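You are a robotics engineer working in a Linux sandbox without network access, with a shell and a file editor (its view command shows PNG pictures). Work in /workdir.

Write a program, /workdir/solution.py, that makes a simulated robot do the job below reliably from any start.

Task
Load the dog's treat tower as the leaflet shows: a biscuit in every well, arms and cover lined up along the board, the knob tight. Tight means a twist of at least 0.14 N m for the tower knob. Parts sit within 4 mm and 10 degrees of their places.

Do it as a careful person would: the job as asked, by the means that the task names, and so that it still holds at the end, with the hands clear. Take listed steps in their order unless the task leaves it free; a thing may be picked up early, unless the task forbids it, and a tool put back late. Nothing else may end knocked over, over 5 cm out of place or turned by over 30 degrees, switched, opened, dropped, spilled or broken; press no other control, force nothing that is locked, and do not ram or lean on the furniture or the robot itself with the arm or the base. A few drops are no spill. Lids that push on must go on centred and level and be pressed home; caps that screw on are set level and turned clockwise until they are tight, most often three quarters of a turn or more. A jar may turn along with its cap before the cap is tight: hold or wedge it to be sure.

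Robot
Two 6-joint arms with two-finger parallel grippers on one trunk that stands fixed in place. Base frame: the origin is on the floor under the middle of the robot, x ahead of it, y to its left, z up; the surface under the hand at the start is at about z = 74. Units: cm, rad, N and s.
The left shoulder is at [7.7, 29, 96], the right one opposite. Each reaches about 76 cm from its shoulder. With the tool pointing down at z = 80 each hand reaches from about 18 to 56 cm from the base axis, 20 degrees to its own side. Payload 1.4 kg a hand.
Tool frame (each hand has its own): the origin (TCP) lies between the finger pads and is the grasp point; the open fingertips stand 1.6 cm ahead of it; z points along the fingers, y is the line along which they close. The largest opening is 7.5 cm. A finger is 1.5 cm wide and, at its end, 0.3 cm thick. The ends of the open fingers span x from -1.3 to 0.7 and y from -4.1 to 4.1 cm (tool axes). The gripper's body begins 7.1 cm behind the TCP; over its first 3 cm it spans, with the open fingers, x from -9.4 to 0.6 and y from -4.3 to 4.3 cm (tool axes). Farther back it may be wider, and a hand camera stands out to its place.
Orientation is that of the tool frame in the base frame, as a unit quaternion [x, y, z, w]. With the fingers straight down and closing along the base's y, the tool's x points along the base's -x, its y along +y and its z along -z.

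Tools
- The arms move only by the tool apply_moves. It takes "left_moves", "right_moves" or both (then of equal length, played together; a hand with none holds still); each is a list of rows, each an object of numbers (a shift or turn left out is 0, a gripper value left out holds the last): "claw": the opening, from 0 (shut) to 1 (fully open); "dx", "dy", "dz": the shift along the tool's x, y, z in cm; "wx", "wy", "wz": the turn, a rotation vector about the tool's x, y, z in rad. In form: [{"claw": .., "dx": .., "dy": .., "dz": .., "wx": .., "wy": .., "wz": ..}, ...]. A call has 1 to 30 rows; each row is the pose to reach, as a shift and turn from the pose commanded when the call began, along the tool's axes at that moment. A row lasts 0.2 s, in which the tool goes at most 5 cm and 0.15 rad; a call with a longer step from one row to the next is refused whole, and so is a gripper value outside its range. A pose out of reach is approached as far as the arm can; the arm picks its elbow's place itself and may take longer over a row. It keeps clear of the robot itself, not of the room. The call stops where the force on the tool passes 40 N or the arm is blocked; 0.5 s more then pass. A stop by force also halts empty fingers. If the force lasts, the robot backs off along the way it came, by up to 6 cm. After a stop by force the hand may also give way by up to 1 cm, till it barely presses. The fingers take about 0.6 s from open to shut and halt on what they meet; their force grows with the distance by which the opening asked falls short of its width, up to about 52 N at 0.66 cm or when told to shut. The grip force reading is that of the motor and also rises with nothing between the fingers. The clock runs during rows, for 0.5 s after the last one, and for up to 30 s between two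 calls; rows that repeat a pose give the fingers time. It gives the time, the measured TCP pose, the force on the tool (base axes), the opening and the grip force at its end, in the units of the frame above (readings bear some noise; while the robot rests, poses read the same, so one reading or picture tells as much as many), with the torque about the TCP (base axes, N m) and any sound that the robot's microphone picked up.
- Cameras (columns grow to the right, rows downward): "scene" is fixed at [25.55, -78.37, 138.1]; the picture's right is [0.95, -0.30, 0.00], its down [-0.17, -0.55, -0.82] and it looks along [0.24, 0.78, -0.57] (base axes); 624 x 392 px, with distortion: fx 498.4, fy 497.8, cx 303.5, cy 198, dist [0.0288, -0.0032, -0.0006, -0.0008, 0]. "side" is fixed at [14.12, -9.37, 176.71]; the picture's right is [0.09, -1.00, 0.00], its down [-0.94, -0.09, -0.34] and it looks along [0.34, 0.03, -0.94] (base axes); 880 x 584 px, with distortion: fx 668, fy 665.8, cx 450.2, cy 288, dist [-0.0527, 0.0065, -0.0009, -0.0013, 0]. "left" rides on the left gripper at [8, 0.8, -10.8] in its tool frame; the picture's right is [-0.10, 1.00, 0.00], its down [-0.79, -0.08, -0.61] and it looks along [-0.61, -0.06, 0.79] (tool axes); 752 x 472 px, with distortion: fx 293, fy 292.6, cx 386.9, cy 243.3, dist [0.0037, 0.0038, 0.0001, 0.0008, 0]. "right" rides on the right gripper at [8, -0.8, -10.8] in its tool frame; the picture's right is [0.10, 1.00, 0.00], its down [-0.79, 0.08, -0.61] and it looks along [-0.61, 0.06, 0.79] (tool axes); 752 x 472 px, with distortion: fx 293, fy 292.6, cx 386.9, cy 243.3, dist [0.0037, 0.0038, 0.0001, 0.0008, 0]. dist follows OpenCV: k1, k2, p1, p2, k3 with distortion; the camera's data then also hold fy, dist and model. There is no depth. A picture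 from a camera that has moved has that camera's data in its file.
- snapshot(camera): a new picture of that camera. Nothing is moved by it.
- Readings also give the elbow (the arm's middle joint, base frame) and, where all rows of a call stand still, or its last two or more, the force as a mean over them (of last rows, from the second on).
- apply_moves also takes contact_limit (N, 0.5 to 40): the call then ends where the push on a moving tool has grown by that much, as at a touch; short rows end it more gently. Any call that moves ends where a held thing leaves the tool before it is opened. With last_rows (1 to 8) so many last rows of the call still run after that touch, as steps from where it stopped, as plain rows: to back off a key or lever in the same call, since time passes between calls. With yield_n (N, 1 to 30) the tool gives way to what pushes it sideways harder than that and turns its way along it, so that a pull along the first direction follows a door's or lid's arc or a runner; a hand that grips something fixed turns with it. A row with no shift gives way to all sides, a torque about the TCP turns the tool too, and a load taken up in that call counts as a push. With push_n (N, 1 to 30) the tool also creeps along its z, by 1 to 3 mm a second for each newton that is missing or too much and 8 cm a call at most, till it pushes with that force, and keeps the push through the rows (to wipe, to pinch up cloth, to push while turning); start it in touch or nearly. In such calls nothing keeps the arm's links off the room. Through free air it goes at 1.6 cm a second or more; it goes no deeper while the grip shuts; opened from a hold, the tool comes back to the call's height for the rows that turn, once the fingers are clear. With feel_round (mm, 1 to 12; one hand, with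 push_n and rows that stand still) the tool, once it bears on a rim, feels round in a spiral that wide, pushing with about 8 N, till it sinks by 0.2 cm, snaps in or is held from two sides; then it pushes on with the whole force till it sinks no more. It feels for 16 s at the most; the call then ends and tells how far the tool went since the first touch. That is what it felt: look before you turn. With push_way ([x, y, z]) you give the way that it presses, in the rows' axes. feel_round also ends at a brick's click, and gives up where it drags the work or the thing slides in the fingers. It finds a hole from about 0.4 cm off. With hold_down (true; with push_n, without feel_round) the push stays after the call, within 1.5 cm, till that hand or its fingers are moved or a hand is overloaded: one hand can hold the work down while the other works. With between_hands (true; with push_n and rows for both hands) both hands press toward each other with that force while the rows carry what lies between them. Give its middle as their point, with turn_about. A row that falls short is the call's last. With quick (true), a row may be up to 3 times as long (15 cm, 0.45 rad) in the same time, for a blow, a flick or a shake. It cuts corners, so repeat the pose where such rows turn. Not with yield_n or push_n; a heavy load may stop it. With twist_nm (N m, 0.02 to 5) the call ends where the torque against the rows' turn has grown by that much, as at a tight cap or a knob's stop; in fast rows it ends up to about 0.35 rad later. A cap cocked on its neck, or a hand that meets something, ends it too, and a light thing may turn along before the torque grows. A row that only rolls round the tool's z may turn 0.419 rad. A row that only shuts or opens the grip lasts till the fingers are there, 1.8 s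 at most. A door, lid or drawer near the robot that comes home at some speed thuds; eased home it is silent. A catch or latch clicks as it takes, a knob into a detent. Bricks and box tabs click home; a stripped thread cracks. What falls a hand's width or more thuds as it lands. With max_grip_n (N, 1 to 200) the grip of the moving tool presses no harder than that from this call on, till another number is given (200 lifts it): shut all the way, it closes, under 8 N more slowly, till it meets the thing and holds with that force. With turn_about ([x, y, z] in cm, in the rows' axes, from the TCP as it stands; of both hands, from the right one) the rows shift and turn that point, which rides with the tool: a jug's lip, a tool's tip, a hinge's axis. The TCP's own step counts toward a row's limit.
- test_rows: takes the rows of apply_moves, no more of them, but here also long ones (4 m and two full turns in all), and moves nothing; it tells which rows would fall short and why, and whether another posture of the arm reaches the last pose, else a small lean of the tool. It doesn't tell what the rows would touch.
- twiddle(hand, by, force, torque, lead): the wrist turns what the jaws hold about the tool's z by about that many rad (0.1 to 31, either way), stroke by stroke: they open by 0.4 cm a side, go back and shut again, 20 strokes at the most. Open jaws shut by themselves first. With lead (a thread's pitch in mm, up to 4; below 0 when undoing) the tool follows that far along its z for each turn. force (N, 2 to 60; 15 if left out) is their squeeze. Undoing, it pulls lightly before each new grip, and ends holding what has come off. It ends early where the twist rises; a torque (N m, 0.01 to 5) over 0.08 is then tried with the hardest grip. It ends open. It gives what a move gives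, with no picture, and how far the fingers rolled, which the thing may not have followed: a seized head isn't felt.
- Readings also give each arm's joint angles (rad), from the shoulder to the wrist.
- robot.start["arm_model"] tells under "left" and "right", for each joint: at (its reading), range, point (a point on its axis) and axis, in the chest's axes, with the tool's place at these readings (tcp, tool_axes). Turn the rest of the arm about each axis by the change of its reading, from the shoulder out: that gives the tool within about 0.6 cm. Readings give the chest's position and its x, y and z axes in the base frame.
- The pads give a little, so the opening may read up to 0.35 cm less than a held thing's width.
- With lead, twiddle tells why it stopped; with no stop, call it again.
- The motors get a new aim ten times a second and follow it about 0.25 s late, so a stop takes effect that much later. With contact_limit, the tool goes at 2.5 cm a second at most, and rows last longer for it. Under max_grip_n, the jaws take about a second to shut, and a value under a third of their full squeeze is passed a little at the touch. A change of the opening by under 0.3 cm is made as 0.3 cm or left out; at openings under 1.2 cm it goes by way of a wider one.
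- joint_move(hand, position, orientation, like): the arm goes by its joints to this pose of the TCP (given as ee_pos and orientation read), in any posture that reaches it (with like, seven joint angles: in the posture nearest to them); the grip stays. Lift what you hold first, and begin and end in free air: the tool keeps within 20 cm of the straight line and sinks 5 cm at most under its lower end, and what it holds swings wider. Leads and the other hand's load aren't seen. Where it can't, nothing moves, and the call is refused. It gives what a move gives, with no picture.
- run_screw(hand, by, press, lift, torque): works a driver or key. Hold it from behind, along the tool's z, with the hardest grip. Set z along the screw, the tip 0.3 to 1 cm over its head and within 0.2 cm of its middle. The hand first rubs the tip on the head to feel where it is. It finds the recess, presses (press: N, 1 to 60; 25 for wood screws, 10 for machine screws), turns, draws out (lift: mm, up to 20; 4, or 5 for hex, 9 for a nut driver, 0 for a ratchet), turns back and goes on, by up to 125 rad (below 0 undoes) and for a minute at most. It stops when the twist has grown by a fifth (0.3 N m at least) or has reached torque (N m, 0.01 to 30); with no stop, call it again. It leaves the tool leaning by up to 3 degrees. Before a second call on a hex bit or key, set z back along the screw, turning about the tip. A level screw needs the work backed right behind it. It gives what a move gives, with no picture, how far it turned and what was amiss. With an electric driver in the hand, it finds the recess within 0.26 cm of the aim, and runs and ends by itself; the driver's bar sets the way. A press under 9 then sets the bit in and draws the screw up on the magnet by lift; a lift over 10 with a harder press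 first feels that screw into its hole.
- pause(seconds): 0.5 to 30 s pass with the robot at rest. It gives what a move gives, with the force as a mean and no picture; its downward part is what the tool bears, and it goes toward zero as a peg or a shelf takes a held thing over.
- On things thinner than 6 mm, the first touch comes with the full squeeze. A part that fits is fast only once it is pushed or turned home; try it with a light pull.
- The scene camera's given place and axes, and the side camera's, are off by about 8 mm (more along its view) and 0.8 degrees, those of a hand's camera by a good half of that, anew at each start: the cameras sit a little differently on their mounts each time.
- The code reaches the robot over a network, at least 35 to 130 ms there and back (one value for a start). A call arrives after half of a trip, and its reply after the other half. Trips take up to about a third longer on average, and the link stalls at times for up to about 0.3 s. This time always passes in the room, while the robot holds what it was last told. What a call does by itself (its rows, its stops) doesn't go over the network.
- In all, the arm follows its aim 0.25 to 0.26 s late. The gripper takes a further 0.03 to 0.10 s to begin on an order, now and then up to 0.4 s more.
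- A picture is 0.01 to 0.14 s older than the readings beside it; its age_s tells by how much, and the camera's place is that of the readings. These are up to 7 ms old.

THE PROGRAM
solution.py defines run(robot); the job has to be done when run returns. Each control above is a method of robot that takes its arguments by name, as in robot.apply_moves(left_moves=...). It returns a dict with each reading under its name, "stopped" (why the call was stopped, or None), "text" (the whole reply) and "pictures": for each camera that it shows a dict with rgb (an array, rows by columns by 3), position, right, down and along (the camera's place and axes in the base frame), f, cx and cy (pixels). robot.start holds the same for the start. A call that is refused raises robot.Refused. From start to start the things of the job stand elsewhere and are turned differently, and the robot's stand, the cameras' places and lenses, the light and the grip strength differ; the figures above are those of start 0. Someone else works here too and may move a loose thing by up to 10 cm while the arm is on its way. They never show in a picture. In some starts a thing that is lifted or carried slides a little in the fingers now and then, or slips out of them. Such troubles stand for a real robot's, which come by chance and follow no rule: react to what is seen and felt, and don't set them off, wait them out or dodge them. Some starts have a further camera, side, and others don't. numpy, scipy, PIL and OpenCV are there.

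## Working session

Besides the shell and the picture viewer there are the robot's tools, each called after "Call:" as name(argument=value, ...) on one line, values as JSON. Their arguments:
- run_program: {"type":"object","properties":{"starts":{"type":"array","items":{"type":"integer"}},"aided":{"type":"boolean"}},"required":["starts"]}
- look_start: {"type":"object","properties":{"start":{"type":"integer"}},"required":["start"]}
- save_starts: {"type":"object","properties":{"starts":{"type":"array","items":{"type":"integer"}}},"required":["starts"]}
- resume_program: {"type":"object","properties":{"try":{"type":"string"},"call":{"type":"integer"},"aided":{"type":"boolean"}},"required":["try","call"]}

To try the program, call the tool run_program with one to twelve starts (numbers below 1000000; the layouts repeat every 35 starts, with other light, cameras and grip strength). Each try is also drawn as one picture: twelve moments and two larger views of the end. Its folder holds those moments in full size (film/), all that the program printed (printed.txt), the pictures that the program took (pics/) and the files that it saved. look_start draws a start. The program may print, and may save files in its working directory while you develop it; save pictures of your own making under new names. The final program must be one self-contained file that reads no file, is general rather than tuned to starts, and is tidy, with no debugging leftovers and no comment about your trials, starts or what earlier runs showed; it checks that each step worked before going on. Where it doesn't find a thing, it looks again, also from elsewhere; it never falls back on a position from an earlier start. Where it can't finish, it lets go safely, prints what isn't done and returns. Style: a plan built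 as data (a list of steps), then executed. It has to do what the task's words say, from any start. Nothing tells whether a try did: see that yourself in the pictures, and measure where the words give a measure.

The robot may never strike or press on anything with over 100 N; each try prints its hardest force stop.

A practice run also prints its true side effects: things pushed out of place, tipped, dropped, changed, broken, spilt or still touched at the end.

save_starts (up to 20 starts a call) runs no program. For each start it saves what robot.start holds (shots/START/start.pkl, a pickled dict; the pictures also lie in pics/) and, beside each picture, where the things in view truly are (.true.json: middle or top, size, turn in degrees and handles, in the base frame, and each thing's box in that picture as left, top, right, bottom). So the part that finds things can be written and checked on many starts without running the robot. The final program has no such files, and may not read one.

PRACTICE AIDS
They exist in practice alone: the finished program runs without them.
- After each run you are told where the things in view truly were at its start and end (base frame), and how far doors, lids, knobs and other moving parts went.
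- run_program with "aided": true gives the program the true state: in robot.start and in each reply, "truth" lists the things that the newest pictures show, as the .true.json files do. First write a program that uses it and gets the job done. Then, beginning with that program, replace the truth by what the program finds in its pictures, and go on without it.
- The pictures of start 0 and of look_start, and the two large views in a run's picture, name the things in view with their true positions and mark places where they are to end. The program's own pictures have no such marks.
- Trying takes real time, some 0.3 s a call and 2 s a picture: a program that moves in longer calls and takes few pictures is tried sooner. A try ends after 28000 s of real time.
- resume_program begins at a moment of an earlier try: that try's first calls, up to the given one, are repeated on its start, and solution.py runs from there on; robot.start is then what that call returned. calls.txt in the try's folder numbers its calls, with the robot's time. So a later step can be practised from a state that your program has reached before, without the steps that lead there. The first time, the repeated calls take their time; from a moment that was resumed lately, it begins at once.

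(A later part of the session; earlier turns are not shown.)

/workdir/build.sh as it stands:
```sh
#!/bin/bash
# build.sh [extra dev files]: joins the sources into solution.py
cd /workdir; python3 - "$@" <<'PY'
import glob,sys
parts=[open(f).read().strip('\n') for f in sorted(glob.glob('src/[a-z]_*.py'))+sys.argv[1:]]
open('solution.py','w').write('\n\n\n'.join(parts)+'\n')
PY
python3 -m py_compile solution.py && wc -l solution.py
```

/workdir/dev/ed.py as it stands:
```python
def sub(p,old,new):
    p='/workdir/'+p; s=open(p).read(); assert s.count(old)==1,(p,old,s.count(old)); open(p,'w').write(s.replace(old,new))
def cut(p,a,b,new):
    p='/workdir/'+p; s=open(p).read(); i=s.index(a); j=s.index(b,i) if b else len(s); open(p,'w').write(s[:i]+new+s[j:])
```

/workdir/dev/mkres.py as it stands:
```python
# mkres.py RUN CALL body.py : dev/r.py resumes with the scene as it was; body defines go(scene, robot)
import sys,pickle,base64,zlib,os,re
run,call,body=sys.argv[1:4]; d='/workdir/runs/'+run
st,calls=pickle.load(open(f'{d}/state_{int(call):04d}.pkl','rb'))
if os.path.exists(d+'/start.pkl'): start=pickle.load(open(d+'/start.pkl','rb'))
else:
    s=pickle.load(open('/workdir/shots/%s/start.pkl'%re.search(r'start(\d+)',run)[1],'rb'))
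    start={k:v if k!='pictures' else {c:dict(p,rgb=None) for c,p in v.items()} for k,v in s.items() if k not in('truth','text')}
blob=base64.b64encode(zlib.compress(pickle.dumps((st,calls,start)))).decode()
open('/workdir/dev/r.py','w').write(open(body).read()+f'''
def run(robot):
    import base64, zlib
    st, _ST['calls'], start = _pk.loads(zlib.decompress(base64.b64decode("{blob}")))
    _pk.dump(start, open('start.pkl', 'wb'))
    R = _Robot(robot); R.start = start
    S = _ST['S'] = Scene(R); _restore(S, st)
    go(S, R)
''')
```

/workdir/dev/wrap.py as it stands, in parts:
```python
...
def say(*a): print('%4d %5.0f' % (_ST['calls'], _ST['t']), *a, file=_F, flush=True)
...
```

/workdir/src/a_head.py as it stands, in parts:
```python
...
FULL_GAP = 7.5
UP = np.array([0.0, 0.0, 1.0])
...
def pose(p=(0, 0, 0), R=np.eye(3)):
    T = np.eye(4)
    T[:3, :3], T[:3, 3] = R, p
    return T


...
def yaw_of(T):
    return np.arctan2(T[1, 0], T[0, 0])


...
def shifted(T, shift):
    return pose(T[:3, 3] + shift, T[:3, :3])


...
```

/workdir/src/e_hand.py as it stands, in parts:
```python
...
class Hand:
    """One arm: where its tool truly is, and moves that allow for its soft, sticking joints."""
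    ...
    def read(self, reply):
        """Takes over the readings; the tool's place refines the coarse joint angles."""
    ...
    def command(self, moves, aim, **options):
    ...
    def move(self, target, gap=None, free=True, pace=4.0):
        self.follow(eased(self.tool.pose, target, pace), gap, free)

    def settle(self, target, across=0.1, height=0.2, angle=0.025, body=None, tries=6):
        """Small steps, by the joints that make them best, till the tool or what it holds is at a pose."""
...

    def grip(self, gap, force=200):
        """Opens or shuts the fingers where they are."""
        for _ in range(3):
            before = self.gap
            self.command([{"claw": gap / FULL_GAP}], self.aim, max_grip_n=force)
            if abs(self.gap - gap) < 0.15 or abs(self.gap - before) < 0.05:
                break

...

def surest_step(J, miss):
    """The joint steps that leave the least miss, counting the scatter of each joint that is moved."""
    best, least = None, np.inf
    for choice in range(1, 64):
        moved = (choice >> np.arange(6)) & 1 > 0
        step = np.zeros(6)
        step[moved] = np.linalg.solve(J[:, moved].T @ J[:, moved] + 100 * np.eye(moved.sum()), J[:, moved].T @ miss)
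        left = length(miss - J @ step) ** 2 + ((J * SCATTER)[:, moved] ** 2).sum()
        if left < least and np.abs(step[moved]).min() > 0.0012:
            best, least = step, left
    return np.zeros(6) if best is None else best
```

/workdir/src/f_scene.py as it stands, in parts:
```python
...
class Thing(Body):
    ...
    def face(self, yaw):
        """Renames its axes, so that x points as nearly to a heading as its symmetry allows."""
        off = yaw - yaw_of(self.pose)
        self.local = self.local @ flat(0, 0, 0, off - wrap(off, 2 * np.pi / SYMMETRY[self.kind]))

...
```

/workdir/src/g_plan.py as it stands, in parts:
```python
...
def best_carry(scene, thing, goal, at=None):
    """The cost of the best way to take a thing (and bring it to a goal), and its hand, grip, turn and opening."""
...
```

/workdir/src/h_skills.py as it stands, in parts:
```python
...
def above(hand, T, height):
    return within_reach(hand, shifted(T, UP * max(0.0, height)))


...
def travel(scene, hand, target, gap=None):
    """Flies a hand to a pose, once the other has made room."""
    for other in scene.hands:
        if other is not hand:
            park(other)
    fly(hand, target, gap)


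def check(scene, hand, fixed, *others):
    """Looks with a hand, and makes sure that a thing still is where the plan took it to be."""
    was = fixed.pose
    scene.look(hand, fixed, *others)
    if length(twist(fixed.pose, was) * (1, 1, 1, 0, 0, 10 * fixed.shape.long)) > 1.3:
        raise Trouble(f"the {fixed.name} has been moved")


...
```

Call:
run_program(starts=[12], aided=true)

```text
start 12: the program ran to its end; ended at 390 s after 421 calls; force stops 0; side effects: none; picture: runs/038_start12/film.png
truly, at the start (base frame, cm): treat tower board middle [64.0, -3.9, 80.4], turned -91.0 degrees; blue swivel arm middle [60.0, -26.5, 75.2], turned 0.0 degrees; dog biscuit middle [42.7, 16.4, 74.7], turned -151.0 degrees; dog biscuit middle [46.2, -23.0, 74.7], turned -107.0 degrees; yellow swivel arm middle [59.6, 32.4, 75.2], turned 133.0 degrees; dog biscuit middle [41.7, -1.5, 74.7], turned -142.0 degrees; dog biscuit middle [50.6, 3.4, 74.7], turned 126.0 degrees; green swivel arm middle [49.1, -38.9, 75.2], turned -19.0 degrees; dog biscuit middle [38.2, -26.0, 74.7], turned -57.0 degrees; dog biscuit middle [50.0, 9.2, 74.7], turned -180.0 degrees; white swivel cover middle [58.3, 18.4, 74.7], turned 2.0 degrees; tower knob middle [48.4, -6.7, 75.2], turned -167.0 degrees; scrap tray middle [53.0, -57.2, 75.1], turned -90.0 degrees; thumb nut middle [53.5, -75.0, 86.0], turned -90.0 degrees; stove fan head middle [51.7, -75.0, 83.0], turned -90.0 degrees
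truly, at the end (base frame, cm): treat tower board middle [64.0, -3.9, 80.4], turned -91.0 degrees; blue swivel arm middle [60.0, -26.5, 75.2], turned 0.0 degrees; dog biscuit middle [42.7, 16.4, 74.7], turned -151.0 degrees; dog biscuit middle [46.2, -23.0, 74.7], turned -107.0 degrees; yellow swivel arm middle [59.6, 32.4, 75.2], turned 133.0 degrees; dog biscuit middle [41.7, -1.5, 74.7], turned -142.0 degrees; dog biscuit middle [50.6, 3.4, 74.7], turned 126.0 degrees; green swivel arm middle [49.1, -38.9, 75.2], turned -19.0 degrees; dog biscuit middle [38.2, -26.0, 74.7], turned -57.0 degrees; dog biscuit middle [50.0, 9.2, 74.7], turned -180.0 degrees; white swivel cover middle [58.3, 18.4, 74.7], turned 2.0 degrees; tower knob middle [48.4, -6.7, 75.2], turned -167.0 degrees; scrap tray middle [53.0, -57.2, 75.1], turned -90.0 degrees; thumb nut middle [53.5, -75.0, 86.0], turned -90.0 degrees; stove fan head middle [51.7, -75.0, 83.0], turned -90.0 degrees
```

```bash
cd /workdir && python3 - <<'EOF'
import numpy as np
d=np.loadtxt('runs/038_start12/grip.txt')
for i in range(1,70):
    print('%.3f  cmd d %+.3f  from meas %+.3f  read %.2f  err %+.3f  dt %.1f'%(d[i,0],d[i,0]-d[i-1,0],d[i,0]-d[i-1,1],d[i,1],d[i,1]-d[i,0],d[i,3]-d[i-1,3]))
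e=d[1:,1]-d[1:,0]; dm=d[1:,0]-d[:-1,1]
for lo in np.arange(-1.2,1.2,0.05):
    m=(dm>=lo)&(dm<lo+.05)
    if m.any(): print('%.2f'%lo,np.sort(e[m]).round(2))
EOF
```

```text
4.393  cmd d +0.393  from meas +0.393  read 4.40  err +0.007  dt 1.2
4.690  cmd d +0.297  from meas +0.290  read 4.69  err +0.000  dt 1.3
4.068  cmd d -0.622  from meas -0.622  read 4.10  err +0.032  dt 0.9
3.405  cmd d -0.663  from meas -0.695  read 3.40  err -0.005  dt 0.9
3.991  cmd d +0.586  from meas +0.591  read 4.00  err +0.009  dt 1.0
4.499  cmd d +0.508  from meas +0.499  read 4.51  err +0.011  dt 0.9
3.876  cmd d -0.623  from meas -0.634  read 3.89  err +0.014  dt 1.0
4.157  cmd d +0.281  from meas +0.267  read 4.20  err +0.043  dt 0.7
3.863  cmd d -0.294  from meas -0.337  read 3.89  err +0.027  dt 1.2
4.449  cmd d +0.586  from meas +0.559  read 4.40  err -0.049  dt 0.8
3.806  cmd d -0.643  from meas -0.594  read 3.81  err +0.004  dt 0.7
3.299  cmd d -0.507  from meas -0.511  read 3.30  err +0.001  dt 0.7
2.841  cmd d -0.458  from meas -0.459  read 2.81  err -0.031  dt 1.0
2.549  cmd d -0.292  from meas -0.261  read 2.50  err -0.049  dt 1.2
3.111  cmd d +0.562  from meas +0.611  read 3.09  err -0.021  dt 1.0
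2.559  cmd d -0.552  from meas -0.531  read 2.60  err +0.041  dt 0.7
3.000  cmd d +0.441  from meas +0.400  read 2.99  err -0.010  dt 0.9
3.699  cmd d +0.699  from meas +0.709  read 3.71  err +0.011  dt 1.0
4.267  cmd d +0.568  from meas +0.557  read 4.30  err +0.033  dt 0.9
4.820  cmd d +0.553  from meas +0.520  read 4.79  err -0.030  dt 1.3
4.377  cmd d -0.443  from meas -0.413  read 4.40  err +0.023  dt 0.8
4.714  cmd d +0.337  from meas +0.314  read 4.69  err -0.024  dt 0.8
4.213  cmd d -0.501  from meas -0.477  read 4.20  err -0.013  dt 0.9
4.623  cmd d +0.410  from meas +0.423  read 4.61  err -0.013  dt 1.0
3.969  cmd d -0.654  from meas -0.641  read 4.00  err +0.031  dt 0.9
3.297  cmd d -0.672  from meas -0.703  read 3.30  err +0.003  dt 0.9
3.817  cmd d +0.520  from meas +0.517  read 3.81  err -0.007  dt 1.0
3.402  cmd d -0.415  from meas -0.408  read 3.40  err -0.002  dt 1.2
3.824  cmd d +0.422  from meas +0.424  read 3.81  err -0.014  dt 0.8
4.268  cmd d +0.444  from meas +0.458  read 4.30  err +0.032  dt 0.9
3.893  cmd d -0.375  from meas -0.407  read 3.89  err -0.003  dt 0.9
4.435  cmd d +0.542  from meas +0.545  read 4.40  err -0.035  dt 0.8
3.805  cmd d -0.630  from meas -0.595  read 3.81  err +0.005  dt 0.9
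3.194  cmd d -0.611  from meas -0.616  read 3.20  err +0.006  dt 0.8
2.546  cmd d -0.648  from meas -0.654  read 2.50  err -0.046  dt 0.7
2.851  cmd d +0.305  from meas +0.351  read 2.91  err +0.059  dt 1.2
3.194  cmd d +0.343  from meas +0.284  read 3.20  err +0.006  dt 1.3
2.725  cmd d -0.469  from meas -0.475  read 2.70  err -0.025  dt 1.1
3.102  cmd d +0.377  from meas +0.402  read 3.09  err -0.012  dt 0.9
3.404  cmd d +0.302  from meas +0.314  read 3.40  err -0.004  dt 0.8
3.767  cmd d +0.363  from meas +0.367  read 3.81  err +0.043  dt 1.2
3.449  cmd d -0.318  from meas -0.361  read 3.50  err +0.051  dt 0.8
3.854  cmd d +0.405  from meas +0.354  read 3.89  err +0.036  dt 1.2
4.416  cmd d +0.562  from meas +0.526  read 4.40  err -0.016  dt 0.8
3.740  cmd d -0.676  from meas -0.660  read 3.71  err -0.030  dt 0.9
3.307  cmd d -0.433  from meas -0.403  read 3.30  err -0.007  dt 1.2
3.851  cmd d +0.544  from meas +0.551  read 3.81  err -0.041  dt 0.8
3.182  cmd d -0.669  from meas -0.628  read 3.20  err +0.018  dt 0.9
2.501  cmd d -0.681  from meas -0.699  read 2.50  err -0.001  dt 1.0
2.991  cmd d +0.490  from meas +0.491  read 2.99  err -0.001  dt 0.7
2.451  cmd d -0.540  from meas -0.539  read 2.50  err +0.049  dt 1.3
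3.149  cmd d +0.698  from meas +0.649  read 3.20  err +0.051  dt 1.0
3.622  cmd d +0.473  from meas +0.422  read 3.60  err -0.022  dt 0.9
4.220  cmd d +0.598  from meas +0.620  read 4.20  err -0.020  dt 1.0
3.718  cmd d -0.502  from meas -0.482  read 3.71  err -0.008  dt 0.9
3.108  cmd d -0.610  from meas -0.602  read 3.09  err -0.018  dt 0.7
2.520  cmd d -0.588  from meas -0.570  read 2.50  err -0.020  dt 0.8
3.099  cmd d +0.579  from meas +0.599  read 3.09  err -0.009  dt 0.9
3.427  cmd d +0.328  from meas +0.337  read 3.40  err -0.027  dt 0.8
4.013  cmd d +0.586  from meas +0.613  read 4.00  err -0.013  dt 0.7
4.700  cmd d +0.687  from meas +0.700  read 4.69  err -0.010  dt 0.9
4.986  cmd d +0.286  from meas +0.296  read 5.00  err +0.014  dt 1.3
4.294  cmd d -0.692  from meas -0.706  read 4.30  err +0.006  dt 0.9
4.976  cmd d +0.682  from meas +0.676  read 5.00  err +0.024  dt 1.0
4.287  cmd d -0.689  from meas -0.713  read 4.30  err +0.013  dt 0.9
3.633  cmd d -0.654  from meas -0.667  read 3.60  err -0.033  dt 0.9
3.151  cmd d -0.482  from meas -0.449  read 3.20  err +0.049  dt 0.8
3.529  cmd d +0.378  from meas +0.329  read 3.50  err -0.029  dt 1.2
4.197  cmd d +0.668  from meas +0.697  read 4.20  err +0.003  dt 1.0
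-1.20 [-0.04 -0.03 -0.02  0.    0.01]
-1.15 [0.01]
-1.10 [-0.05]
-1.05 [0.01 0.02 0.03]
-1.00 [-0.05 -0.01]
-0.95 [0.   0.01 0.02 0.03 0.03 0.03 0.05]
-0.90 [-0.03 -0.02]
-0.85 [0.   0.01 0.01 0.02 0.02 0.04]
-0.80 [-0.05 -0.05 -0.03 -0.02 -0.02 -0.01 -0.   -0.  ]
-0.75 [-0.02 -0.01  0.    0.01  0.01  0.01  0.01  0.02  0.02  0.02  0.03  0.03
  0.04  0.04]
-0.70 [-0.05 -0.04 -0.04 -0.04 -0.03 -0.03 -0.03 -0.03 -0.02 -0.02 -0.01 -0.01
 -0.   -0.   -0.   -0.   -0.    0.04]
-0.65 [-0.02 -0.01 -0.    0.01  0.01  0.01  0.01  0.02  0.02  0.02  0.02  0.02
  0.02  0.02  0.03  0.03  0.03  0.03  0.04  0.04  0.04  0.05  0.05  0.06]
-0.60 [-0.05 -0.04 -0.03 -0.03 -0.02 -0.02 -0.02 -0.02 -0.01 -0.01 -0.   -0.
  0.    0.    0.01  0.05]
-0.55 [0.   0.02 0.02 0.02 0.02 0.03 0.04 0.04 0.04 0.05 0.05]
-0.50 [-0.04 -0.04 -0.03 -0.03 -0.03 -0.02 -0.02 -0.02 -0.02 -0.01 -0.01  0.
  0.    0.01  0.01  0.06]
-0.45 [-0.01 -0.   -0.    0.01  0.01  0.02  0.02  0.02  0.02  0.03  0.04  0.05
  0.05  0.05  0.05]
-0.40 [-0.04 -0.04 -0.04 -0.04 -0.04 -0.02 -0.01 -0.01 -0.01 -0.01 -0.    0.
  0.01  0.05  0.05]
-0.35 [-0.04  0.    0.    0.    0.01  0.01  0.02  0.02  0.02  0.03  0.03  0.04
  0.05]
-0.30 [-0.06 -0.05 -0.03 -0.02 -0.02 -0.02 -0.02 -0.    0.    0.01  0.01  0.01]
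-0.25 [-0.09 -0.08 -0.08 -0.08 -0.05]
-0.20 [0.15]
-0.15 [0.11 0.15 0.15]
-0.10 [0.05 0.07 0.09]
-0.05 [0.02]
0.00 [-0.05 -0.03 -0.01 -0.  ]
0.05 [-0.08 -0.07 -0.07 -0.07]
0.10 [-0.15 -0.14 -0.14 -0.1  -0.1 ]
0.15 [-0.16  0.09  0.11]
0.20 [0.05 0.06 0.07 0.08 0.09 0.1  0.11]
0.25 [-0.    0.    0.    0.01  0.01  0.01  0.02  0.03  0.04  0.04  0.04  0.04
  0.05]
0.30 [-0.05 -0.05 -0.04 -0.04 -0.03 -0.03 -0.03 -0.03 -0.03 -0.03 -0.03 -0.02
 -0.02 -0.01 -0.   -0.    0.    0.05]
0.35 [-0.01  0.01  0.01  0.02  0.02  0.02  0.02  0.02  0.02  0.03  0.04  0.04
  0.04  0.04  0.04  0.06  0.06]
0.40 [-0.05 -0.03 -0.02 -0.02 -0.02 -0.01 -0.01 -0.01 -0.    0.01  0.04  0.04
  0.04]
0.45 [-0.    0.    0.    0.01  0.01  0.01  0.02  0.02  0.03  0.03  0.04  0.04
  0.05]
0.50 [-0.05 -0.03 -0.03 -0.03 -0.03 -0.02 -0.02 -0.02 -0.02 -0.02 -0.01 -0.
  0.04  0.04  0.04  0.05  0.05  0.05  0.05]
0.55 [-0.05 -0.04 -0.01  0.    0.01  0.01  0.01  0.01  0.02  0.02  0.02  0.02
  0.02  0.03  0.03]
0.60 [-0.05 -0.04 -0.04 -0.04 -0.02 -0.02 -0.02 -0.02 -0.02 -0.01  0.01  0.04
  0.05]
0.65 [-0.05 -0.04 -0.01 -0.01 -0.    0.    0.    0.    0.01  0.01  0.01  0.01
  0.02  0.02  0.03  0.04  0.04  0.05  0.06]
0.70 [-0.04 -0.03 -0.02 -0.02 -0.02 -0.    0.    0.01  0.01  0.01]
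0.75 [0.02 0.04]
0.80 [-0.05 -0.04 -0.04 -0.04 -0.04 -0.02 -0.01]
0.85 [0.   0.01 0.02 0.03 0.04 0.04 0.04 0.05]
0.90 [-0.05 -0.03 -0.02 -0.  ]
0.95 [0.03 0.03 0.03 0.04]
1.00 [-0.06 -0.03 -0.03 -0.02 -0.02 -0.01]
1.05 [0.03 0.04]
1.10 [-0.02 -0.01  0.  ]
1.15 [0.01 0.02 0.03 0.04 0.05]
```

```bash
cd /workdir/dev && cat > g2.py <<'EOF'
def go(S,R):
    rng=np.random.default_rng(0); out=[]
    b=S.parts['knob']; _,(hand,grip,yaw,gap)=best_carry(S,b,None)
    def g(x):
        hand.command([{"claw":x/FULL_GAP}],hand.aim); out.append((x,hand.gap,hand.squeeze,_ST['t']))
    b.face(yaw+yaw_of(b.pose))
    for _ in range(2):
        try:
            travel(S,hand,above(hand,b.pose@grip,6.0),5.5); check(S,hand,b)
            hand.move(shifted(b.pose@grip,0.2*UP),free=False,pace=2.0); check(S,hand,b); hand.settle(b.pose@grip); break
        except Trouble: pass
    for i in range(170):
        g(7.5 if i%10==0 else round(rng.uniform(4.6,4.9),2)); g(round(rng.uniform(4.18,4.35),2)); g(round(rng.uniform(3.78,4.02),2))
    g(5.5)
    np.savetxt('grip.txt',out,fmt='%.3f')
EOF
python3 mkres.py 037_start12 25 g2.py && cd .. && ./build.sh dev/wrap.py dev/r.py
```

```text
1903 solution.py
```

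Call:
resume_program(try="037_start12", call=25, aided=true)

```text
start 12: the program crashed; ended at 88 s after 48 calls; force stops 0; side effects: dt knob is still touched; picture: runs/039_start12/film.png
truly, at the start (base frame, cm): treat tower board middle [64.0, -3.9, 80.4], turned -91.0 degrees; blue swivel arm middle [60.0, -26.5, 75.2], turned 0.0 degrees; dog biscuit middle [42.7, 16.4, 74.7], turned -151.0 degrees; dog biscuit middle [46.2, -23.0, 74.7], turned -107.0 degrees; yellow swivel arm middle [59.6, 32.4, 75.2], turned 133.0 degrees; dog biscuit middle [41.7, -1.5, 74.7], turned -142.0 degrees; dog biscuit middle [50.6, 3.4, 74.7], turned 126.0 degrees; green swivel arm middle [49.1, -38.9, 75.2], turned -19.0 degrees; dog biscuit middle [38.2, -26.0, 74.7], turned -57.0 degrees; dog biscuit middle [50.0, 9.2, 74.7], turned -180.0 degrees; white swivel cover middle [58.3, 18.4, 74.7], turned 2.0 degrees; tower knob middle [48.4, -6.7, 75.2], turned -167.0 degrees; scrap tray middle [53.0, -57.2, 75.1], turned -90.0 degrees; thumb nut middle [53.5, -75.0, 86.0], turned -90.0 degrees; stove fan head middle [51.7, -75.0, 83.0], turned -90.0 degrees
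truly, at the end (base frame, cm): treat tower board middle [64.0, -3.9, 80.4], turned -91.0 degrees; blue swivel arm middle [60.0, -26.5, 75.2], turned 0.0 degrees; dog biscuit middle [42.7, 16.4, 74.7], turned -151.0 degrees; dog biscuit middle [46.2, -23.0, 74.7], turned -107.0 degrees; yellow swivel arm middle [59.6, 32.4, 75.2], turned 133.0 degrees; dog biscuit middle [41.7, -1.5, 74.7], turned -142.0 degrees; dog biscuit middle [50.6, 3.4, 74.7], turned 126.0 degrees; green swivel arm middle [49.1, -38.9, 75.2], turned -19.0 degrees; dog biscuit middle [38.2, -26.0, 74.7], turned -57.0 degrees; dog biscuit middle [50.0, 9.2, 74.7], turned -180.0 degrees; white swivel cover middle [58.3, 18.4, 74.7], turned 2.0 degrees; tower knob middle [48.4, -6.7, 75.2], turned -168.0 degrees; treat tower leaflet middle [85.6, -4.9, 87.3], turned -95.0 degrees; scrap tray middle [53.0, -57.2, 75.1], turned -90.0 degrees
Traceback (most recent call last):
  File "solution.py", line 1903, in run
    go(S, R)
    ~~^^^^^^
  File "solution.py", line 1893, in go
    g(7.5 if i%10==0 else round(rng.uniform(4.6,4.9),2)); g(round(rng.uniform(4.18,4.35),2)); g(round(rng.uniform(3.78,4.02),2))
                                                                                              ~^^^^^^^^^^^^^^^^^^^^^^^^^^^^^^^^^
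  File "solution.py", line 1885, in g
    hand.command([{"claw":x/FULL_GAP}],hand.aim); out.append((x,hand.gap,hand.squeeze,_ST['t']))
    ~~~~~~~~~~~~^^^^^^^^^^^^^^^^^^^^^^^^^^^^^^^^
  File "solution.py", line 749, in command
    raise Trouble(reply["stopped"])
<run_path>.Trouble: stopped in row 1 (left hand): the held thing left the tool; the commanded pose is now the measured one
```

```bash
cd /workdir/dev && python3 - <<'EOF'
s=open('g2.py').read()
s=s.replace('''        hand.command([{"claw":x/FULL_GAP}],hand.aim); out.append((x,hand.gap,hand.squeeze,_ST['t']))''','''        r=R.r.apply_moves(**{hand.side+'_moves':[{"claw":x/FULL_GAP}]}); out.append((x,r[hand.side+'_finger_gap'],r[hand.side+'_grip_force'],r['time'],bool(r['stopped']),r[hand.side+'_ee_pos'][2]))''')
open('g2.py','w').write(s)
EOF
python3 mkres.py 037_start12 25 g2.py && cd .. && ./build.sh dev/wrap.py dev/r.py
```

```text
1903 solution.py
```

Call:
resume_program(try="037_start12", call=25, aided=true)

```text
start 12: the program ran to its end; ended at 562 s after 516 calls; force stops 0; side effects: none; picture: runs/040_start12/film.png
truly, at the start (base frame, cm): treat tower board middle [64.0, -3.9, 80.4], turned -91.0 degrees; blue swivel arm middle [60.0, -26.5, 75.2], turned 0.0 degrees; dog biscuit middle [42.7, 16.4, 74.7], turned -151.0 degrees; dog biscuit middle [46.2, -23.0, 74.7], turned -107.0 degrees; yellow swivel arm middle [59.6, 32.4, 75.2], turned 133.0 degrees; dog biscuit middle [41.7, -1.5, 74.7], turned -142.0 degrees; dog biscuit middle [50.6, 3.4, 74.7], turned 126.0 degrees; green swivel arm middle [49.1, -38.9, 75.2], turned -19.0 degrees; dog biscuit middle [38.2, -26.0, 74.7], turned -57.0 degrees; dog biscuit middle [50.0, 9.2, 74.7], turned -180.0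 degrees; white swivel cover middle [58.3, 18.4, 74.7], turned 2.0 degrees; tower knob middle [48.4, -6.7, 75.2], turned -167.0 degrees; scrap tray middle [53.0, -57.2, 75.1], turned -90.0 degrees; thumb nut middle [53.5, -75.0, 86.0], turned -90.0 degrees; stove fan head middle [51.7, -75.0, 83.0], turned -90.0 degrees
truly, at the end (base frame, cm): treat tower board middle [64.0, -3.9, 80.4], turned -91.0 degrees; blue swivel arm middle [60.0, -26.5, 75.2], turned 0.0 degrees; dog biscuit middle [42.7, 16.4, 74.7], turned -151.0 degrees; dog biscuit middle [46.2, -23.0, 74.7], turned -107.0 degrees; yellow swivel arm middle [59.6, 32.4, 75.2], turned 133.0 degrees; dog biscuit middle [41.7, -1.5, 74.7], turned -142.0 degrees; dog biscuit middle [50.6, 3.4, 74.7], turned 126.0 degrees; green swivel arm middle [49.1, -38.9, 75.2], turned -19.0 degrees; dog biscuit middle [38.2, -26.0, 74.7], turned -57.0 degrees; dog biscuit middle [50.0, 9.2, 74.7], turned -180.0 degrees; white swivel cover middle [58.3, 18.4, 74.7], turned 2.0 degrees; tower knob middle [48.4, -6.6, 75.2], turned -170.0 degrees; treat tower leaflet middle [85.6, -4.9, 87.3], turned -95.0 degrees; scrap tray middle [53.0, -57.2, 75.1], turned -90.0 degrees
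```

```bash
cd /workdir && python3 - <<'EOF'
import numpy as np
d=np.loadtxt('runs/040_start12/grip.txt')[:-1].reshape(-1,3,6)
for t in d[:60]:
    print(' | '.join('%.2f>%.2f %4.1fN%s'%(r[0],r[1],r[2],'*' if r[4] else ' ') for r in t),' dt %.1f z %.2f'%(t[2,3]-t[1,3],t[2,5]))
EOF
```

```text
7.50>7.46  0.1N  | 4.29>4.27  0.0N  | 3.84>3.86 56.6N   dt 1.8 z 77.10
4.61>4.66  0.1N  | 4.18>4.17  0.0N  | 3.98>4.17  0.2N   dt 0.7 z 77.10
4.87>4.86  0.0N  | 4.28>4.27  0.0N  | 3.96>3.98  0.4N   dt 1.2 z 77.10
4.76>4.78  0.0N  | 4.34>4.37  0.0N  | 3.98>3.98  0.0N   dt 1.3 z 77.10
4.60>4.57  0.0N  | 4.33>4.27  0.0N  | 3.79>3.89 16.1N   dt 1.2 z 77.10
4.82>4.79  0.0N  | 4.21>4.18  0.1N  | 3.99>3.94  3.1N   dt 0.7 z 77.10
4.76>4.74  0.1N  | 4.23>4.25  0.1N  | 3.88>3.94  5.3N   dt 1.2 z 77.10
4.61>4.64  0.0N  | 4.20>4.23  0.1N  | 3.94>3.96  1.6N   dt 1.2 z 77.10
4.79>4.76  0.1N  | 4.28>4.27  0.1N  | 3.87>3.86 55.9N*  dt 1.2 z 77.10
4.90>4.86  0.0N  | 4.35>4.35  0.0N  | 3.94>3.98  0.8N   dt 5.6 z 77.10
7.50>7.46  0.2N  | 4.29>4.27  0.1N  | 3.95>3.98  0.2N   dt 1.3 z 77.10
4.72>4.67  0.1N  | 4.20>4.17  0.1N  | 3.95>3.94  4.5N   dt 1.3 z 77.10
4.76>4.74  0.0N  | 4.23>4.23  0.1N  | 3.90>3.86 54.6N   dt 1.2 z 77.10
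4.87>4.86  0.1N  | 4.34>4.35  0.1N  | 3.87>3.86 55.3N*  dt 1.2 z 77.10
4.77>4.76  0.0N  | 4.23>4.27  0.0N  | 3.92>3.98  0.7N   dt 1.2 z 77.10
4.70>4.67  0.0N  | 4.25>4.27  0.1N  | 3.99>3.98  0.1N   dt 1.4 z 77.10
4.67>4.67  0.0N  | 4.29>4.27  0.1N  | 3.80>3.89 15.4N   dt 0.8 z 77.10
4.85>4.90  0.0N  | 4.31>4.28  0.2N  | 3.84>3.93  7.0N   dt 1.0 z 77.10
4.86>4.83  0.0N  | 4.19>4.22  0.0N  | 3.86>3.93  5.7N   dt 0.8 z 77.10
4.65>4.62  0.0N  | 4.26>4.23  0.0N  | 3.97>3.96  1.8N   dt 1.2 z 77.10
7.50>7.46  0.1N  | 4.22>4.27  0.1N  | 3.79>3.89 16.1N   dt 0.9 z 77.10
4.72>4.69  0.0N  | 4.21>4.18  0.1N  | 3.80>3.89 15.5N   dt 1.2 z 77.10
4.77>4.79  0.1N  | 4.23>4.18  0.0N  | 3.94>3.94  3.1N   dt 1.2 z 77.10
4.66>4.66  0.1N  | 4.34>4.35  0.1N  | 3.87>3.93  5.3N   dt 0.8 z 77.10
4.63>4.62  0.2N  | 4.29>4.33  0.0N  | 4.00>4.03  0.1N   dt 0.7 z 77.10
4.73>4.73  0.0N  | 4.34>4.33  0.0N  | 3.90>3.86 54.9N   dt 0.7 z 77.10
4.73>4.76  0.1N  | 4.29>4.27  0.0N  | 4.02>3.98  0.8N   dt 1.2 z 77.10
4.88>4.86  0.2N  | 4.26>4.27  0.0N  | 3.96>3.98  0.3N   dt 1.3 z 77.10
4.75>4.78  0.1N  | 4.27>4.27  0.1N  | 3.97>3.98  0.2N   dt 1.3 z 77.10
4.72>4.67  0.0N  | 4.30>4.27  0.1N  | 3.95>3.98  0.0N   dt 0.8 z 77.10
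7.50>7.46  0.2N  | 4.34>4.37  0.1N  | 3.81>3.93  8.1N   dt 0.7 z 77.10
4.82>4.83  0.0N  | 4.34>4.32  0.1N  | 4.01>4.01  0.0N   dt 1.2 z 77.10
4.60>4.62  0.0N  | 4.33>4.32  0.0N  | 4.02>4.01  0.0N   dt 0.7 z 77.10
4.89>4.91  0.1N  | 4.21>4.22  0.0N  | 4.01>3.94  2.1N   dt 0.8 z 77.10
4.87>4.85  0.0N  | 4.32>4.35  0.0N  | 3.90>3.93  4.7N   dt 1.0 z 77.10
4.67>4.62  0.1N  | 4.32>4.33  0.1N  | 4.00>4.03  0.0N   dt 0.8 z 77.10
4.68>4.62  0.0N  | 4.27>4.23  0.1N  | 3.89>3.86 54.6N*  dt 1.1 z 77.10
4.88>4.86  0.0N  | 4.19>4.17  0.0N  | 3.96>3.93  4.7N   dt 1.2 z 77.10
4.78>4.73  0.1N  | 4.18>4.13  0.0N  | 3.95>3.93  5.6N   dt 0.8 z 77.10
4.60>4.62  0.0N  | 4.31>4.33  0.0N  | 3.90>3.86 54.4N   dt 1.2 z 77.10
7.50>7.46  0.0N  | 4.34>4.35  0.1N  | 3.80>3.91  8.4N   dt 0.9 z 77.10
4.85>4.81  0.1N  | 4.19>4.22  0.0N  | 3.86>3.84 55.3N*  dt 1.2 z 77.10
4.73>4.74  0.1N  | 4.34>4.35  0.0N  | 3.91>3.84 54.4N   dt 1.2 z 77.10
4.68>4.66  0.0N  | 4.22>4.25  0.1N  | 3.99>3.98  0.4N   dt 0.8 z 77.10
4.67>4.67  0.1N  | 4.20>4.17  0.1N  | 3.85>3.86 55.9N   dt 0.8 z 77.10
4.78>4.74  0.0N  | 4.27>4.25  0.1N  | 3.97>3.98  0.9N   dt 0.7 z 77.10
4.77>4.78  0.0N  | 4.23>4.27  0.0N  | 3.88>3.84 55.4N*  dt 1.1 z 77.10
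4.85>4.85  0.1N  | 4.29>4.25  0.1N  | 4.01>3.96  0.2N   dt 1.2 z 77.10
4.71>4.66  0.0N  | 4.27>4.27  0.0N  | 3.92>3.98  0.2N   dt 1.2 z 77.10
4.85>4.86  0.0N  | 4.20>4.17  0.0N  | 3.88>3.84 55.2N*  dt 1.2 z 77.10
7.50>7.45  0.0N  | 4.33>4.35  0.1N  | 3.79>3.91  8.9N   dt 0.7 z 77.10
4.85>4.81  0.0N  | 4.25>4.22  0.1N  | 3.98>3.94  1.8N   dt 1.3 z 77.10
4.60>4.56  0.0N  | 4.24>4.25  0.2N  | 3.80>3.89 15.0N   dt 1.2 z 77.10
4.80>4.79  0.0N  | 4.23>4.18  0.1N  | 3.95>3.94  3.2N   dt 0.8 z 77.10
4.88>4.85  0.0N  | 4.20>4.23  0.0N  | 3.99>3.96  1.2N   dt 1.2 z 77.10
4.62>4.66  0.0N  | 4.24>4.27  0.0N  | 3.88>3.84 55.3N*  dt 1.1 z 77.10
4.75>4.74  0.1N  | 4.35>4.35  0.0N  | 3.97>3.96  0.8N   dt 1.2 z 77.10
4.69>4.66  0.1N  | 4.23>4.27  0.1N  | 3.99>3.98  0.3N   dt 1.2 z 77.10
4.86>4.86  0.1N  | 4.27>4.27  0.1N  | 3.86>3.84 55.6N*  dt 1.2 z 77.10
4.90>4.85  0.0N  | 4.23>4.25  0.1N  | 3.82>3.89 11.9N   dt 1.6 z 77.10
```

```bash
cd /workdir && python3 - <<'EOF'
import numpy as np
d=np.loadtxt('runs/040_start12/grip.txt')[:-1].reshape(-1,3,6)
rows=[]
for t in d:
    m=t[1,1]; w=t[2,0]; n=max(3,round((m-w)/0.1)) if m-w>0.15 else 0
    rows.append((w,m,m-0.1*n,t[2,2],t[2,1],t[2,4],t[2,3]-t[1,3]))
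rows=np.array(rows)
for w in np.unique(rows[:,0]):
    r=rows[rows[:,0]==w]; r=r[np.argsort(r[:,2])]
    print('%.2f'%w,'  '.join('%.2f>%.2f:%4.1f%s'%(x[1],x[2],x[3],'*' if x[5] else ' ') for x in r))
EOF
```

```text
3.78 4.27>3.77:15.2 
3.79 4.35>3.75: 8.9   4.27>3.77:16.1   4.27>3.77:16.1 
3.80 4.25>3.75:15.0   4.27>3.77:15.4   4.17>3.77: 8.1   4.18>3.78:15.5   4.18>3.78:22.0   4.28>3.78:15.2   4.28>3.78:21.9   4.32>3.82: 7.8   4.33>3.83:14.5   4.33>3.83:22.1   4.23>3.83:21.9   4.23>3.83:12.1   4.23>3.83:12.0   4.35>3.85: 8.3   4.35>3.85: 8.4   4.35>3.85: 8.2   4.35>3.85:14.3 
3.81 4.37>3.77: 8.1   4.35>3.85:56.7   4.25>3.85:12.0 
3.82 4.32>3.82:22.4   4.25>3.85:11.9   4.27>3.87: 6.7 
3.83 4.28>3.78:55.5*  4.30>3.80: 7.0   4.22>3.82:55.3*  4.23>3.83:55.8   4.27>3.87:56.4   4.18>3.88: 6.6 
3.84 4.30>3.80: 7.1   4.25>3.85:55.7*  4.27>3.87:56.6   4.28>3.88: 7.0 
3.85 4.33>3.83:55.6*  4.17>3.87:55.9 
3.86 4.22>3.82: 5.7   4.22>3.82:55.3*  4.22>3.82:55.9   4.33>3.83: 5.1   4.35>3.85:55.4*  4.27>3.87:55.6*  4.17>3.87:55.3*  4.20>3.90:55.4*
3.87 4.32>3.82:55.3   4.23>3.83: 4.6   4.35>3.85:55.3*  4.35>3.85: 5.3   4.35>3.85: 3.4   4.25>3.85: 3.9   4.27>3.87:55.9*
3.88 4.23>3.83: 4.4   4.23>3.83: 4.5   4.35>3.85: 3.9   4.25>3.85: 5.3   4.27>3.87:55.3*  4.27>3.87:55.4*  4.27>3.87:53.0*  4.17>3.87:55.2*  4.28>3.88:54.9*  4.22>3.92:55.1*
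3.89 4.25>3.85: 3.8   4.27>3.87: 3.7   4.39>3.89: 2.9   4.30>3.90: 2.2   4.23>3.93:13.1   4.23>3.93:54.6*
3.90 4.27>3.87: 3.2   4.33>3.93:54.9   4.33>3.93:13.4   4.33>3.93:54.4   4.23>3.93:13.4   4.23>3.93:54.6   4.23>3.93: 1.3   4.35>3.95: 4.7   4.35>3.95:54.4 
3.91 4.33>3.93: 1.0   4.33>3.93: 0.4   4.23>3.93: 0.6   4.35>3.95:54.4   4.25>3.95: 0.3 
3.92 4.39>3.89: 3.2*  4.30>3.90: 2.1   4.32>3.92: 1.8   4.23>3.93: 0.5   4.23>3.93: 0.3   4.35>3.95: 0.1   4.35>3.95: 0.1   4.25>3.95: 0.3   4.27>3.97: 0.1   4.27>3.97: 0.7   4.27>3.97: 0.2   4.27>3.97: 0.3 
3.93 4.30>3.90: 2.1   4.22>3.92: 1.3   4.32>3.92: 1.3   4.32>3.92: 2.2   4.23>3.93: 0.9 
3.94 4.18>3.88: 3.1   4.23>3.93: 1.6   4.23>3.93: 1.7   4.23>3.93: 0.7   4.35>3.95: 0.8 
3.95 4.13>3.83: 5.6   4.15>3.85: 4.2   4.17>3.87: 4.6   4.17>3.87: 4.5   4.18>3.88: 3.2   4.20>3.90: 2.4   4.32>3.92: 1.8   4.23>3.93: 0.8   4.27>3.97: 0.2   4.27>3.97: 0.0 
3.96 4.17>3.87: 4.7   4.18>3.88: 3.0   4.22>3.92: 1.1   4.23>3.93: 1.3   4.35>3.95: 0.4   4.25>3.95: 0.3   4.27>3.97: 0.4   4.27>3.97: 0.3 
3.97 4.18>3.88: 3.2   4.22>3.92: 1.6   4.33>3.93: 0.6   4.23>3.93: 1.8   4.35>3.95: 0.8   4.35>3.95: 0.6   4.25>3.95: 0.9   4.27>3.97: 0.2   4.28>3.98: 0.0   4.30>4.00: 0.1   4.30>4.00: 0.1 
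3.98 4.17>3.87: 0.2   4.20>3.90: 2.7   4.22>3.92: 1.8   4.33>3.93: 0.8   4.23>3.93: 0.6   4.35>3.95: 0.9   4.25>3.95: 0.1   4.27>3.97: 0.1   4.37>3.97: 0.0   4.32>4.02: 0.0 
3.99 4.18>3.88: 3.1   4.18>3.88: 2.1   4.23>3.93: 1.2   4.23>3.93: 1.2   4.25>3.95: 0.4   4.27>3.97: 0.1   4.27>3.97: 0.3   4.32>4.02: 0.1 
4.00 4.23>3.93: 1.2   4.25>3.95: 1.2   4.30>4.00: 0.1   4.32>4.02: 0.0   4.33>4.03: 0.1   4.33>4.03: 0.0   4.35>4.05: 0.4 
4.01 4.22>3.92: 2.1   4.23>3.93: 0.9   4.25>3.95: 0.2   4.25>3.95: 0.5   4.32>4.02: 0.0 
4.02 4.20>3.90: 0.1   4.22>3.92: 1.9   4.25>3.95: 0.6   4.27>3.97: 0.8   4.32>4.02: 0.0 
```

```bash
cd /workdir/dev && python3 - <<'EOF'
from ed import *
cut('src/e_hand.py','    def grip(self, gap, force=200):','def surest_step','''    def grip(self, gap):
        """Opens or shuts the fingers where they are."""
        for _ in range(3):
            before = self.gap
            self.command([{"claw": gap / FULL_GAP}], self.aim)
            if abs(self.gap - gap) < 0.15 or abs(self.gap - before) < 0.05:
                break

    def grip_lightly(self, width):
        """Holds a brittle thing with a few newtons.

        Asked for less than the thing's width, the gripper may squeeze fully. So it is asked for the smallest
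        change that it doesn't leave out; it makes that as 0.3 cm, which ends just inside the width.
        """
        self.grip(width + 0.17)
        start = self.gap
        for change in (0.16, 0.18, 0.2, 0.22):
            self.grip(start - change)
            if self.gap < start - 0.1:
                break


''')
s=open('g2.py').read()
i=s.index('    for i in range(170)')
s=s[:i]+'''    for i in range(130):
        try: hand.grip(4.0-rng.choice([0.0,0.25,0.4,0.7])); hand.grip(round(rng.uniform(4.9,5.5),2))
        except Trouble: hand.grip(5.3)
        c=_ST['calls']; st=0; log=[]
        def command(m,*a,**k): Hand.command(hand,m,*a,**k); log.append((round(m[0]['claw']*7.5,2),hand.gap))
        hand.command=command
        try: hand.grip_lightly(4.0)
        except Trouble: st=1
        del hand.command
        f=hand.squeeze; R.pause(seconds=1.0); hand.read(_ST['last'])
        say('T',f,hand.squeeze,st,log)
    hand.grip(5.5)
'''
open('g3.py','w').write(s)
EOF
python3 mkres.py 037_start12 25 g3.py && cd .. && ./build.sh dev/wrap.py dev/r.py
```

```text
1916 solution.py
```

Call:
resume_program(try="037_start12", call=25, aided=true)

```text
start 12: the program ran to its end; ended at 999 s after 987 calls; force stops 0; side effects: none; picture: runs/041_start12/film.png
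truly, at the start (base frame, cm): treat tower board middle [64.0, -3.9, 80.4], turned -91.0 degrees; blue swivel arm middle [60.0, -26.5, 75.2], turned 0.0 degrees; dog biscuit middle [42.7, 16.4, 74.7], turned -151.0 degrees; dog biscuit middle [46.2, -23.0, 74.7], turned -107.0 degrees; yellow swivel arm middle [59.6, 32.4, 75.2], turned 133.0 degrees; dog biscuit middle [41.7, -1.5, 74.7], turned -142.0 degrees; dog biscuit middle [50.6, 3.4, 74.7], turned 126.0 degrees; green swivel arm middle [49.1, -38.9, 75.2], turned -19.0 degrees; dog biscuit middle [38.2, -26.0, 74.7], turned -57.0 degrees; dog biscuit middle [50.0, 9.2, 74.7], turned -180.0 degrees; white swivel cover middle [58.3, 18.4, 74.7], turned 2.0 degrees; tower knob middle [48.4, -6.7, 75.2], turned -167.0 degrees; scrap tray middle [53.0, -57.2, 75.1], turned -90.0 degrees; thumb nut middle [53.5, -75.0, 86.0], turned -90.0 degrees; stove fan head middle [51.7, -75.0, 83.0], turned -90.0 degrees
truly, at the end (base frame, cm): treat tower board middle [64.0, -3.9, 80.4], turned -91.0 degrees; blue swivel arm middle [60.0, -26.5, 75.2], turned 0.0 degrees; dog biscuit middle [42.7, 16.4, 74.7], turned -151.0 degrees; dog biscuit middle [46.2, -23.0, 74.7], turned -107.0 degrees; yellow swivel arm middle [59.6, 32.4, 75.2], turned 133.0 degrees; dog biscuit middle [41.7, -1.5, 74.7], turned -142.0 degrees; dog biscuit middle [50.6, 3.4, 74.7], turned 126.0 degrees; green swivel arm middle [49.1, -38.9, 75.2], turned -19.0 degrees; dog biscuit middle [38.2, -26.0, 74.7], turned -57.0 degrees; dog biscuit middle [50.0, 9.2, 74.7], turned -180.0 degrees; white swivel cover middle [58.3, 18.4, 74.7], turned 2.0 degrees; tower knob middle [48.3, -6.6, 75.2], turned -168.0 degrees; treat tower leaflet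 middle [85.6, -4.9, 87.3], turned -95.0 degrees; scrap tray middle [53.0, -57.2, 75.1], turned -90.0 degrees
```

```bash
cd /workdir && grep " T " runs/041_start12/log.txt | cut -c14- | sort -n | awk 'NR<12||NR>118||NR%8==0'; grep -c STOP runs/041_start12/log.txt
```

```text
1.2 1.3 0 [(4.17, 4.22), (4.06, 4.22), (4.04, 4.22), (4.02, 3.94)]
1.6 1.5 0 [(4.17, 4.22), (4.06, 4.22), (4.04, 4.22), (4.02, 3.94)]
1.6 1.5 0 [(4.17, 4.22), (4.06, 4.22), (4.04, 4.22), (4.02, 3.94)]
2.3 1.6 0 [(4.17, 4.22), (4.06, 4.22), (4.04, 4.22), (4.02, 3.94)]
2.5 3.5 0 [(4.17, 4.18), (4.02, 4.18), (4.0, 4.18), (3.98, 3.93)]
2.8 2.5 0 [(4.17, 4.18), (4.02, 4.18), (4.0, 4.18), (3.98, 3.93)]
2.8 3.0 0 [(4.17, 4.18), (4.02, 4.18), (4.0, 4.18), (3.98, 3.93)]
2.8 3.5 0 [(4.17, 4.18), (4.02, 4.18), (4.0, 4.18), (3.98, 3.93)]
2.9 3.1 0 [(4.17, 4.18), (4.02, 4.18), (4.0, 4.18), (3.98, 3.93)]
2.9 3.1 0 [(4.17, 4.18), (4.02, 4.18), (4.0, 4.18), (3.98, 3.93)]
3.0 2.9 0 [(4.17, 4.18), (4.02, 4.18), (4.0, 4.18), (3.98, 3.93)]
3.2 3.4 0 [(4.17, 4.18), (4.02, 4.18), (4.0, 4.18), (3.98, 3.93)]
3.3 3.5 0 [(4.17, 4.18), (4.02, 4.18), (4.0, 4.18), (3.98, 3.93)]
3.5 3.4 0 [(4.17, 4.17), (4.01, 4.17), (3.99, 4.17), (3.97, 3.93)]
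3.6 3.8 0 [(4.17, 4.17), (4.01, 4.17), (3.99, 4.17), (3.97, 3.93)]
3.7 4.5 0 [(4.17, 4.17), (4.01, 4.17), (3.99, 4.17), (3.97, 3.93)]
4.0 3.5 0 [(4.17, 4.17), (4.01, 4.17), (3.99, 4.17), (3.97, 3.93)]
4.2 3.7 0 [(4.17, 4.17), (4.01, 4.17), (3.99, 4.17), (3.97, 3.94)]
4.4 4.1 0 [(4.17, 4.17), (4.01, 4.17), (3.99, 4.17), (3.97, 3.93)]
4.5 4.1 0 [(4.17, 4.17), (4.01, 4.17), (3.99, 4.17), (3.97, 3.93)]
4.6 4.7 0 [(4.17, 4.15), (3.99, 4.15), (3.97, 4.15), (3.95, 3.93)]
4.8 4.4 0 [(4.17, 4.15), (3.99, 4.15), (3.97, 4.15), (3.95, 3.93)]
4.9 5.1 0 [(4.17, 4.15), (3.99, 4.15), (3.97, 4.15), (3.95, 3.93)]
5.1 4.8 0 [(4.17, 4.13), (3.97, 4.13), (3.95, 4.13), (3.93, 3.93)]
5.3 4.9 0 [(4.17, 4.11), (3.95, 4.11), (3.93, 4.11), (3.91, 3.93)]
5.3 4.9 0 [(4.17, 4.13), (3.97, 4.13), (3.95, 4.13), (3.93, 3.93)]
5.3 5.1 0 [(4.17, 4.13), (3.97, 4.13), (3.95, 4.13), (3.93, 3.93)]
5.3 5.5 0 [(4.17, 4.13), (3.97, 4.13), (3.95, 4.13), (3.93, 3.93)]
5.3 6.1 0 [(4.17, 4.11), (3.95, 4.11), (3.93, 4.11), (3.91, 3.93)]
5.4 4.6 0 [(4.17, 4.15), (3.99, 4.15), (3.97, 4.15), (3.95, 3.93)]
5.4 5.0 0 [(4.17, 4.15), (3.99, 4.15), (3.97, 4.15), (3.95, 3.93)]
5.5 5.0 0 [(4.17, 4.13), (3.97, 4.13), (3.95, 4.13), (3.93, 3.93)]
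5.5 5.6 0 [(4.17, 4.11), (3.95, 4.11), (3.93, 4.11), (3.91, 3.93)]
5.5 5.8 0 [(4.17, 4.13), (3.97, 4.13), (3.95, 4.13), (3.93, 3.93)]
5.8 5.3 0 [(4.17, 4.15), (3.99, 4.15), (3.97, 4.15), (3.95, 3.93)]
6.4 6.2 0 [(4.17, 4.11), (3.95, 4.11), (3.93, 4.11), (3.91, 3.93)]
0
```

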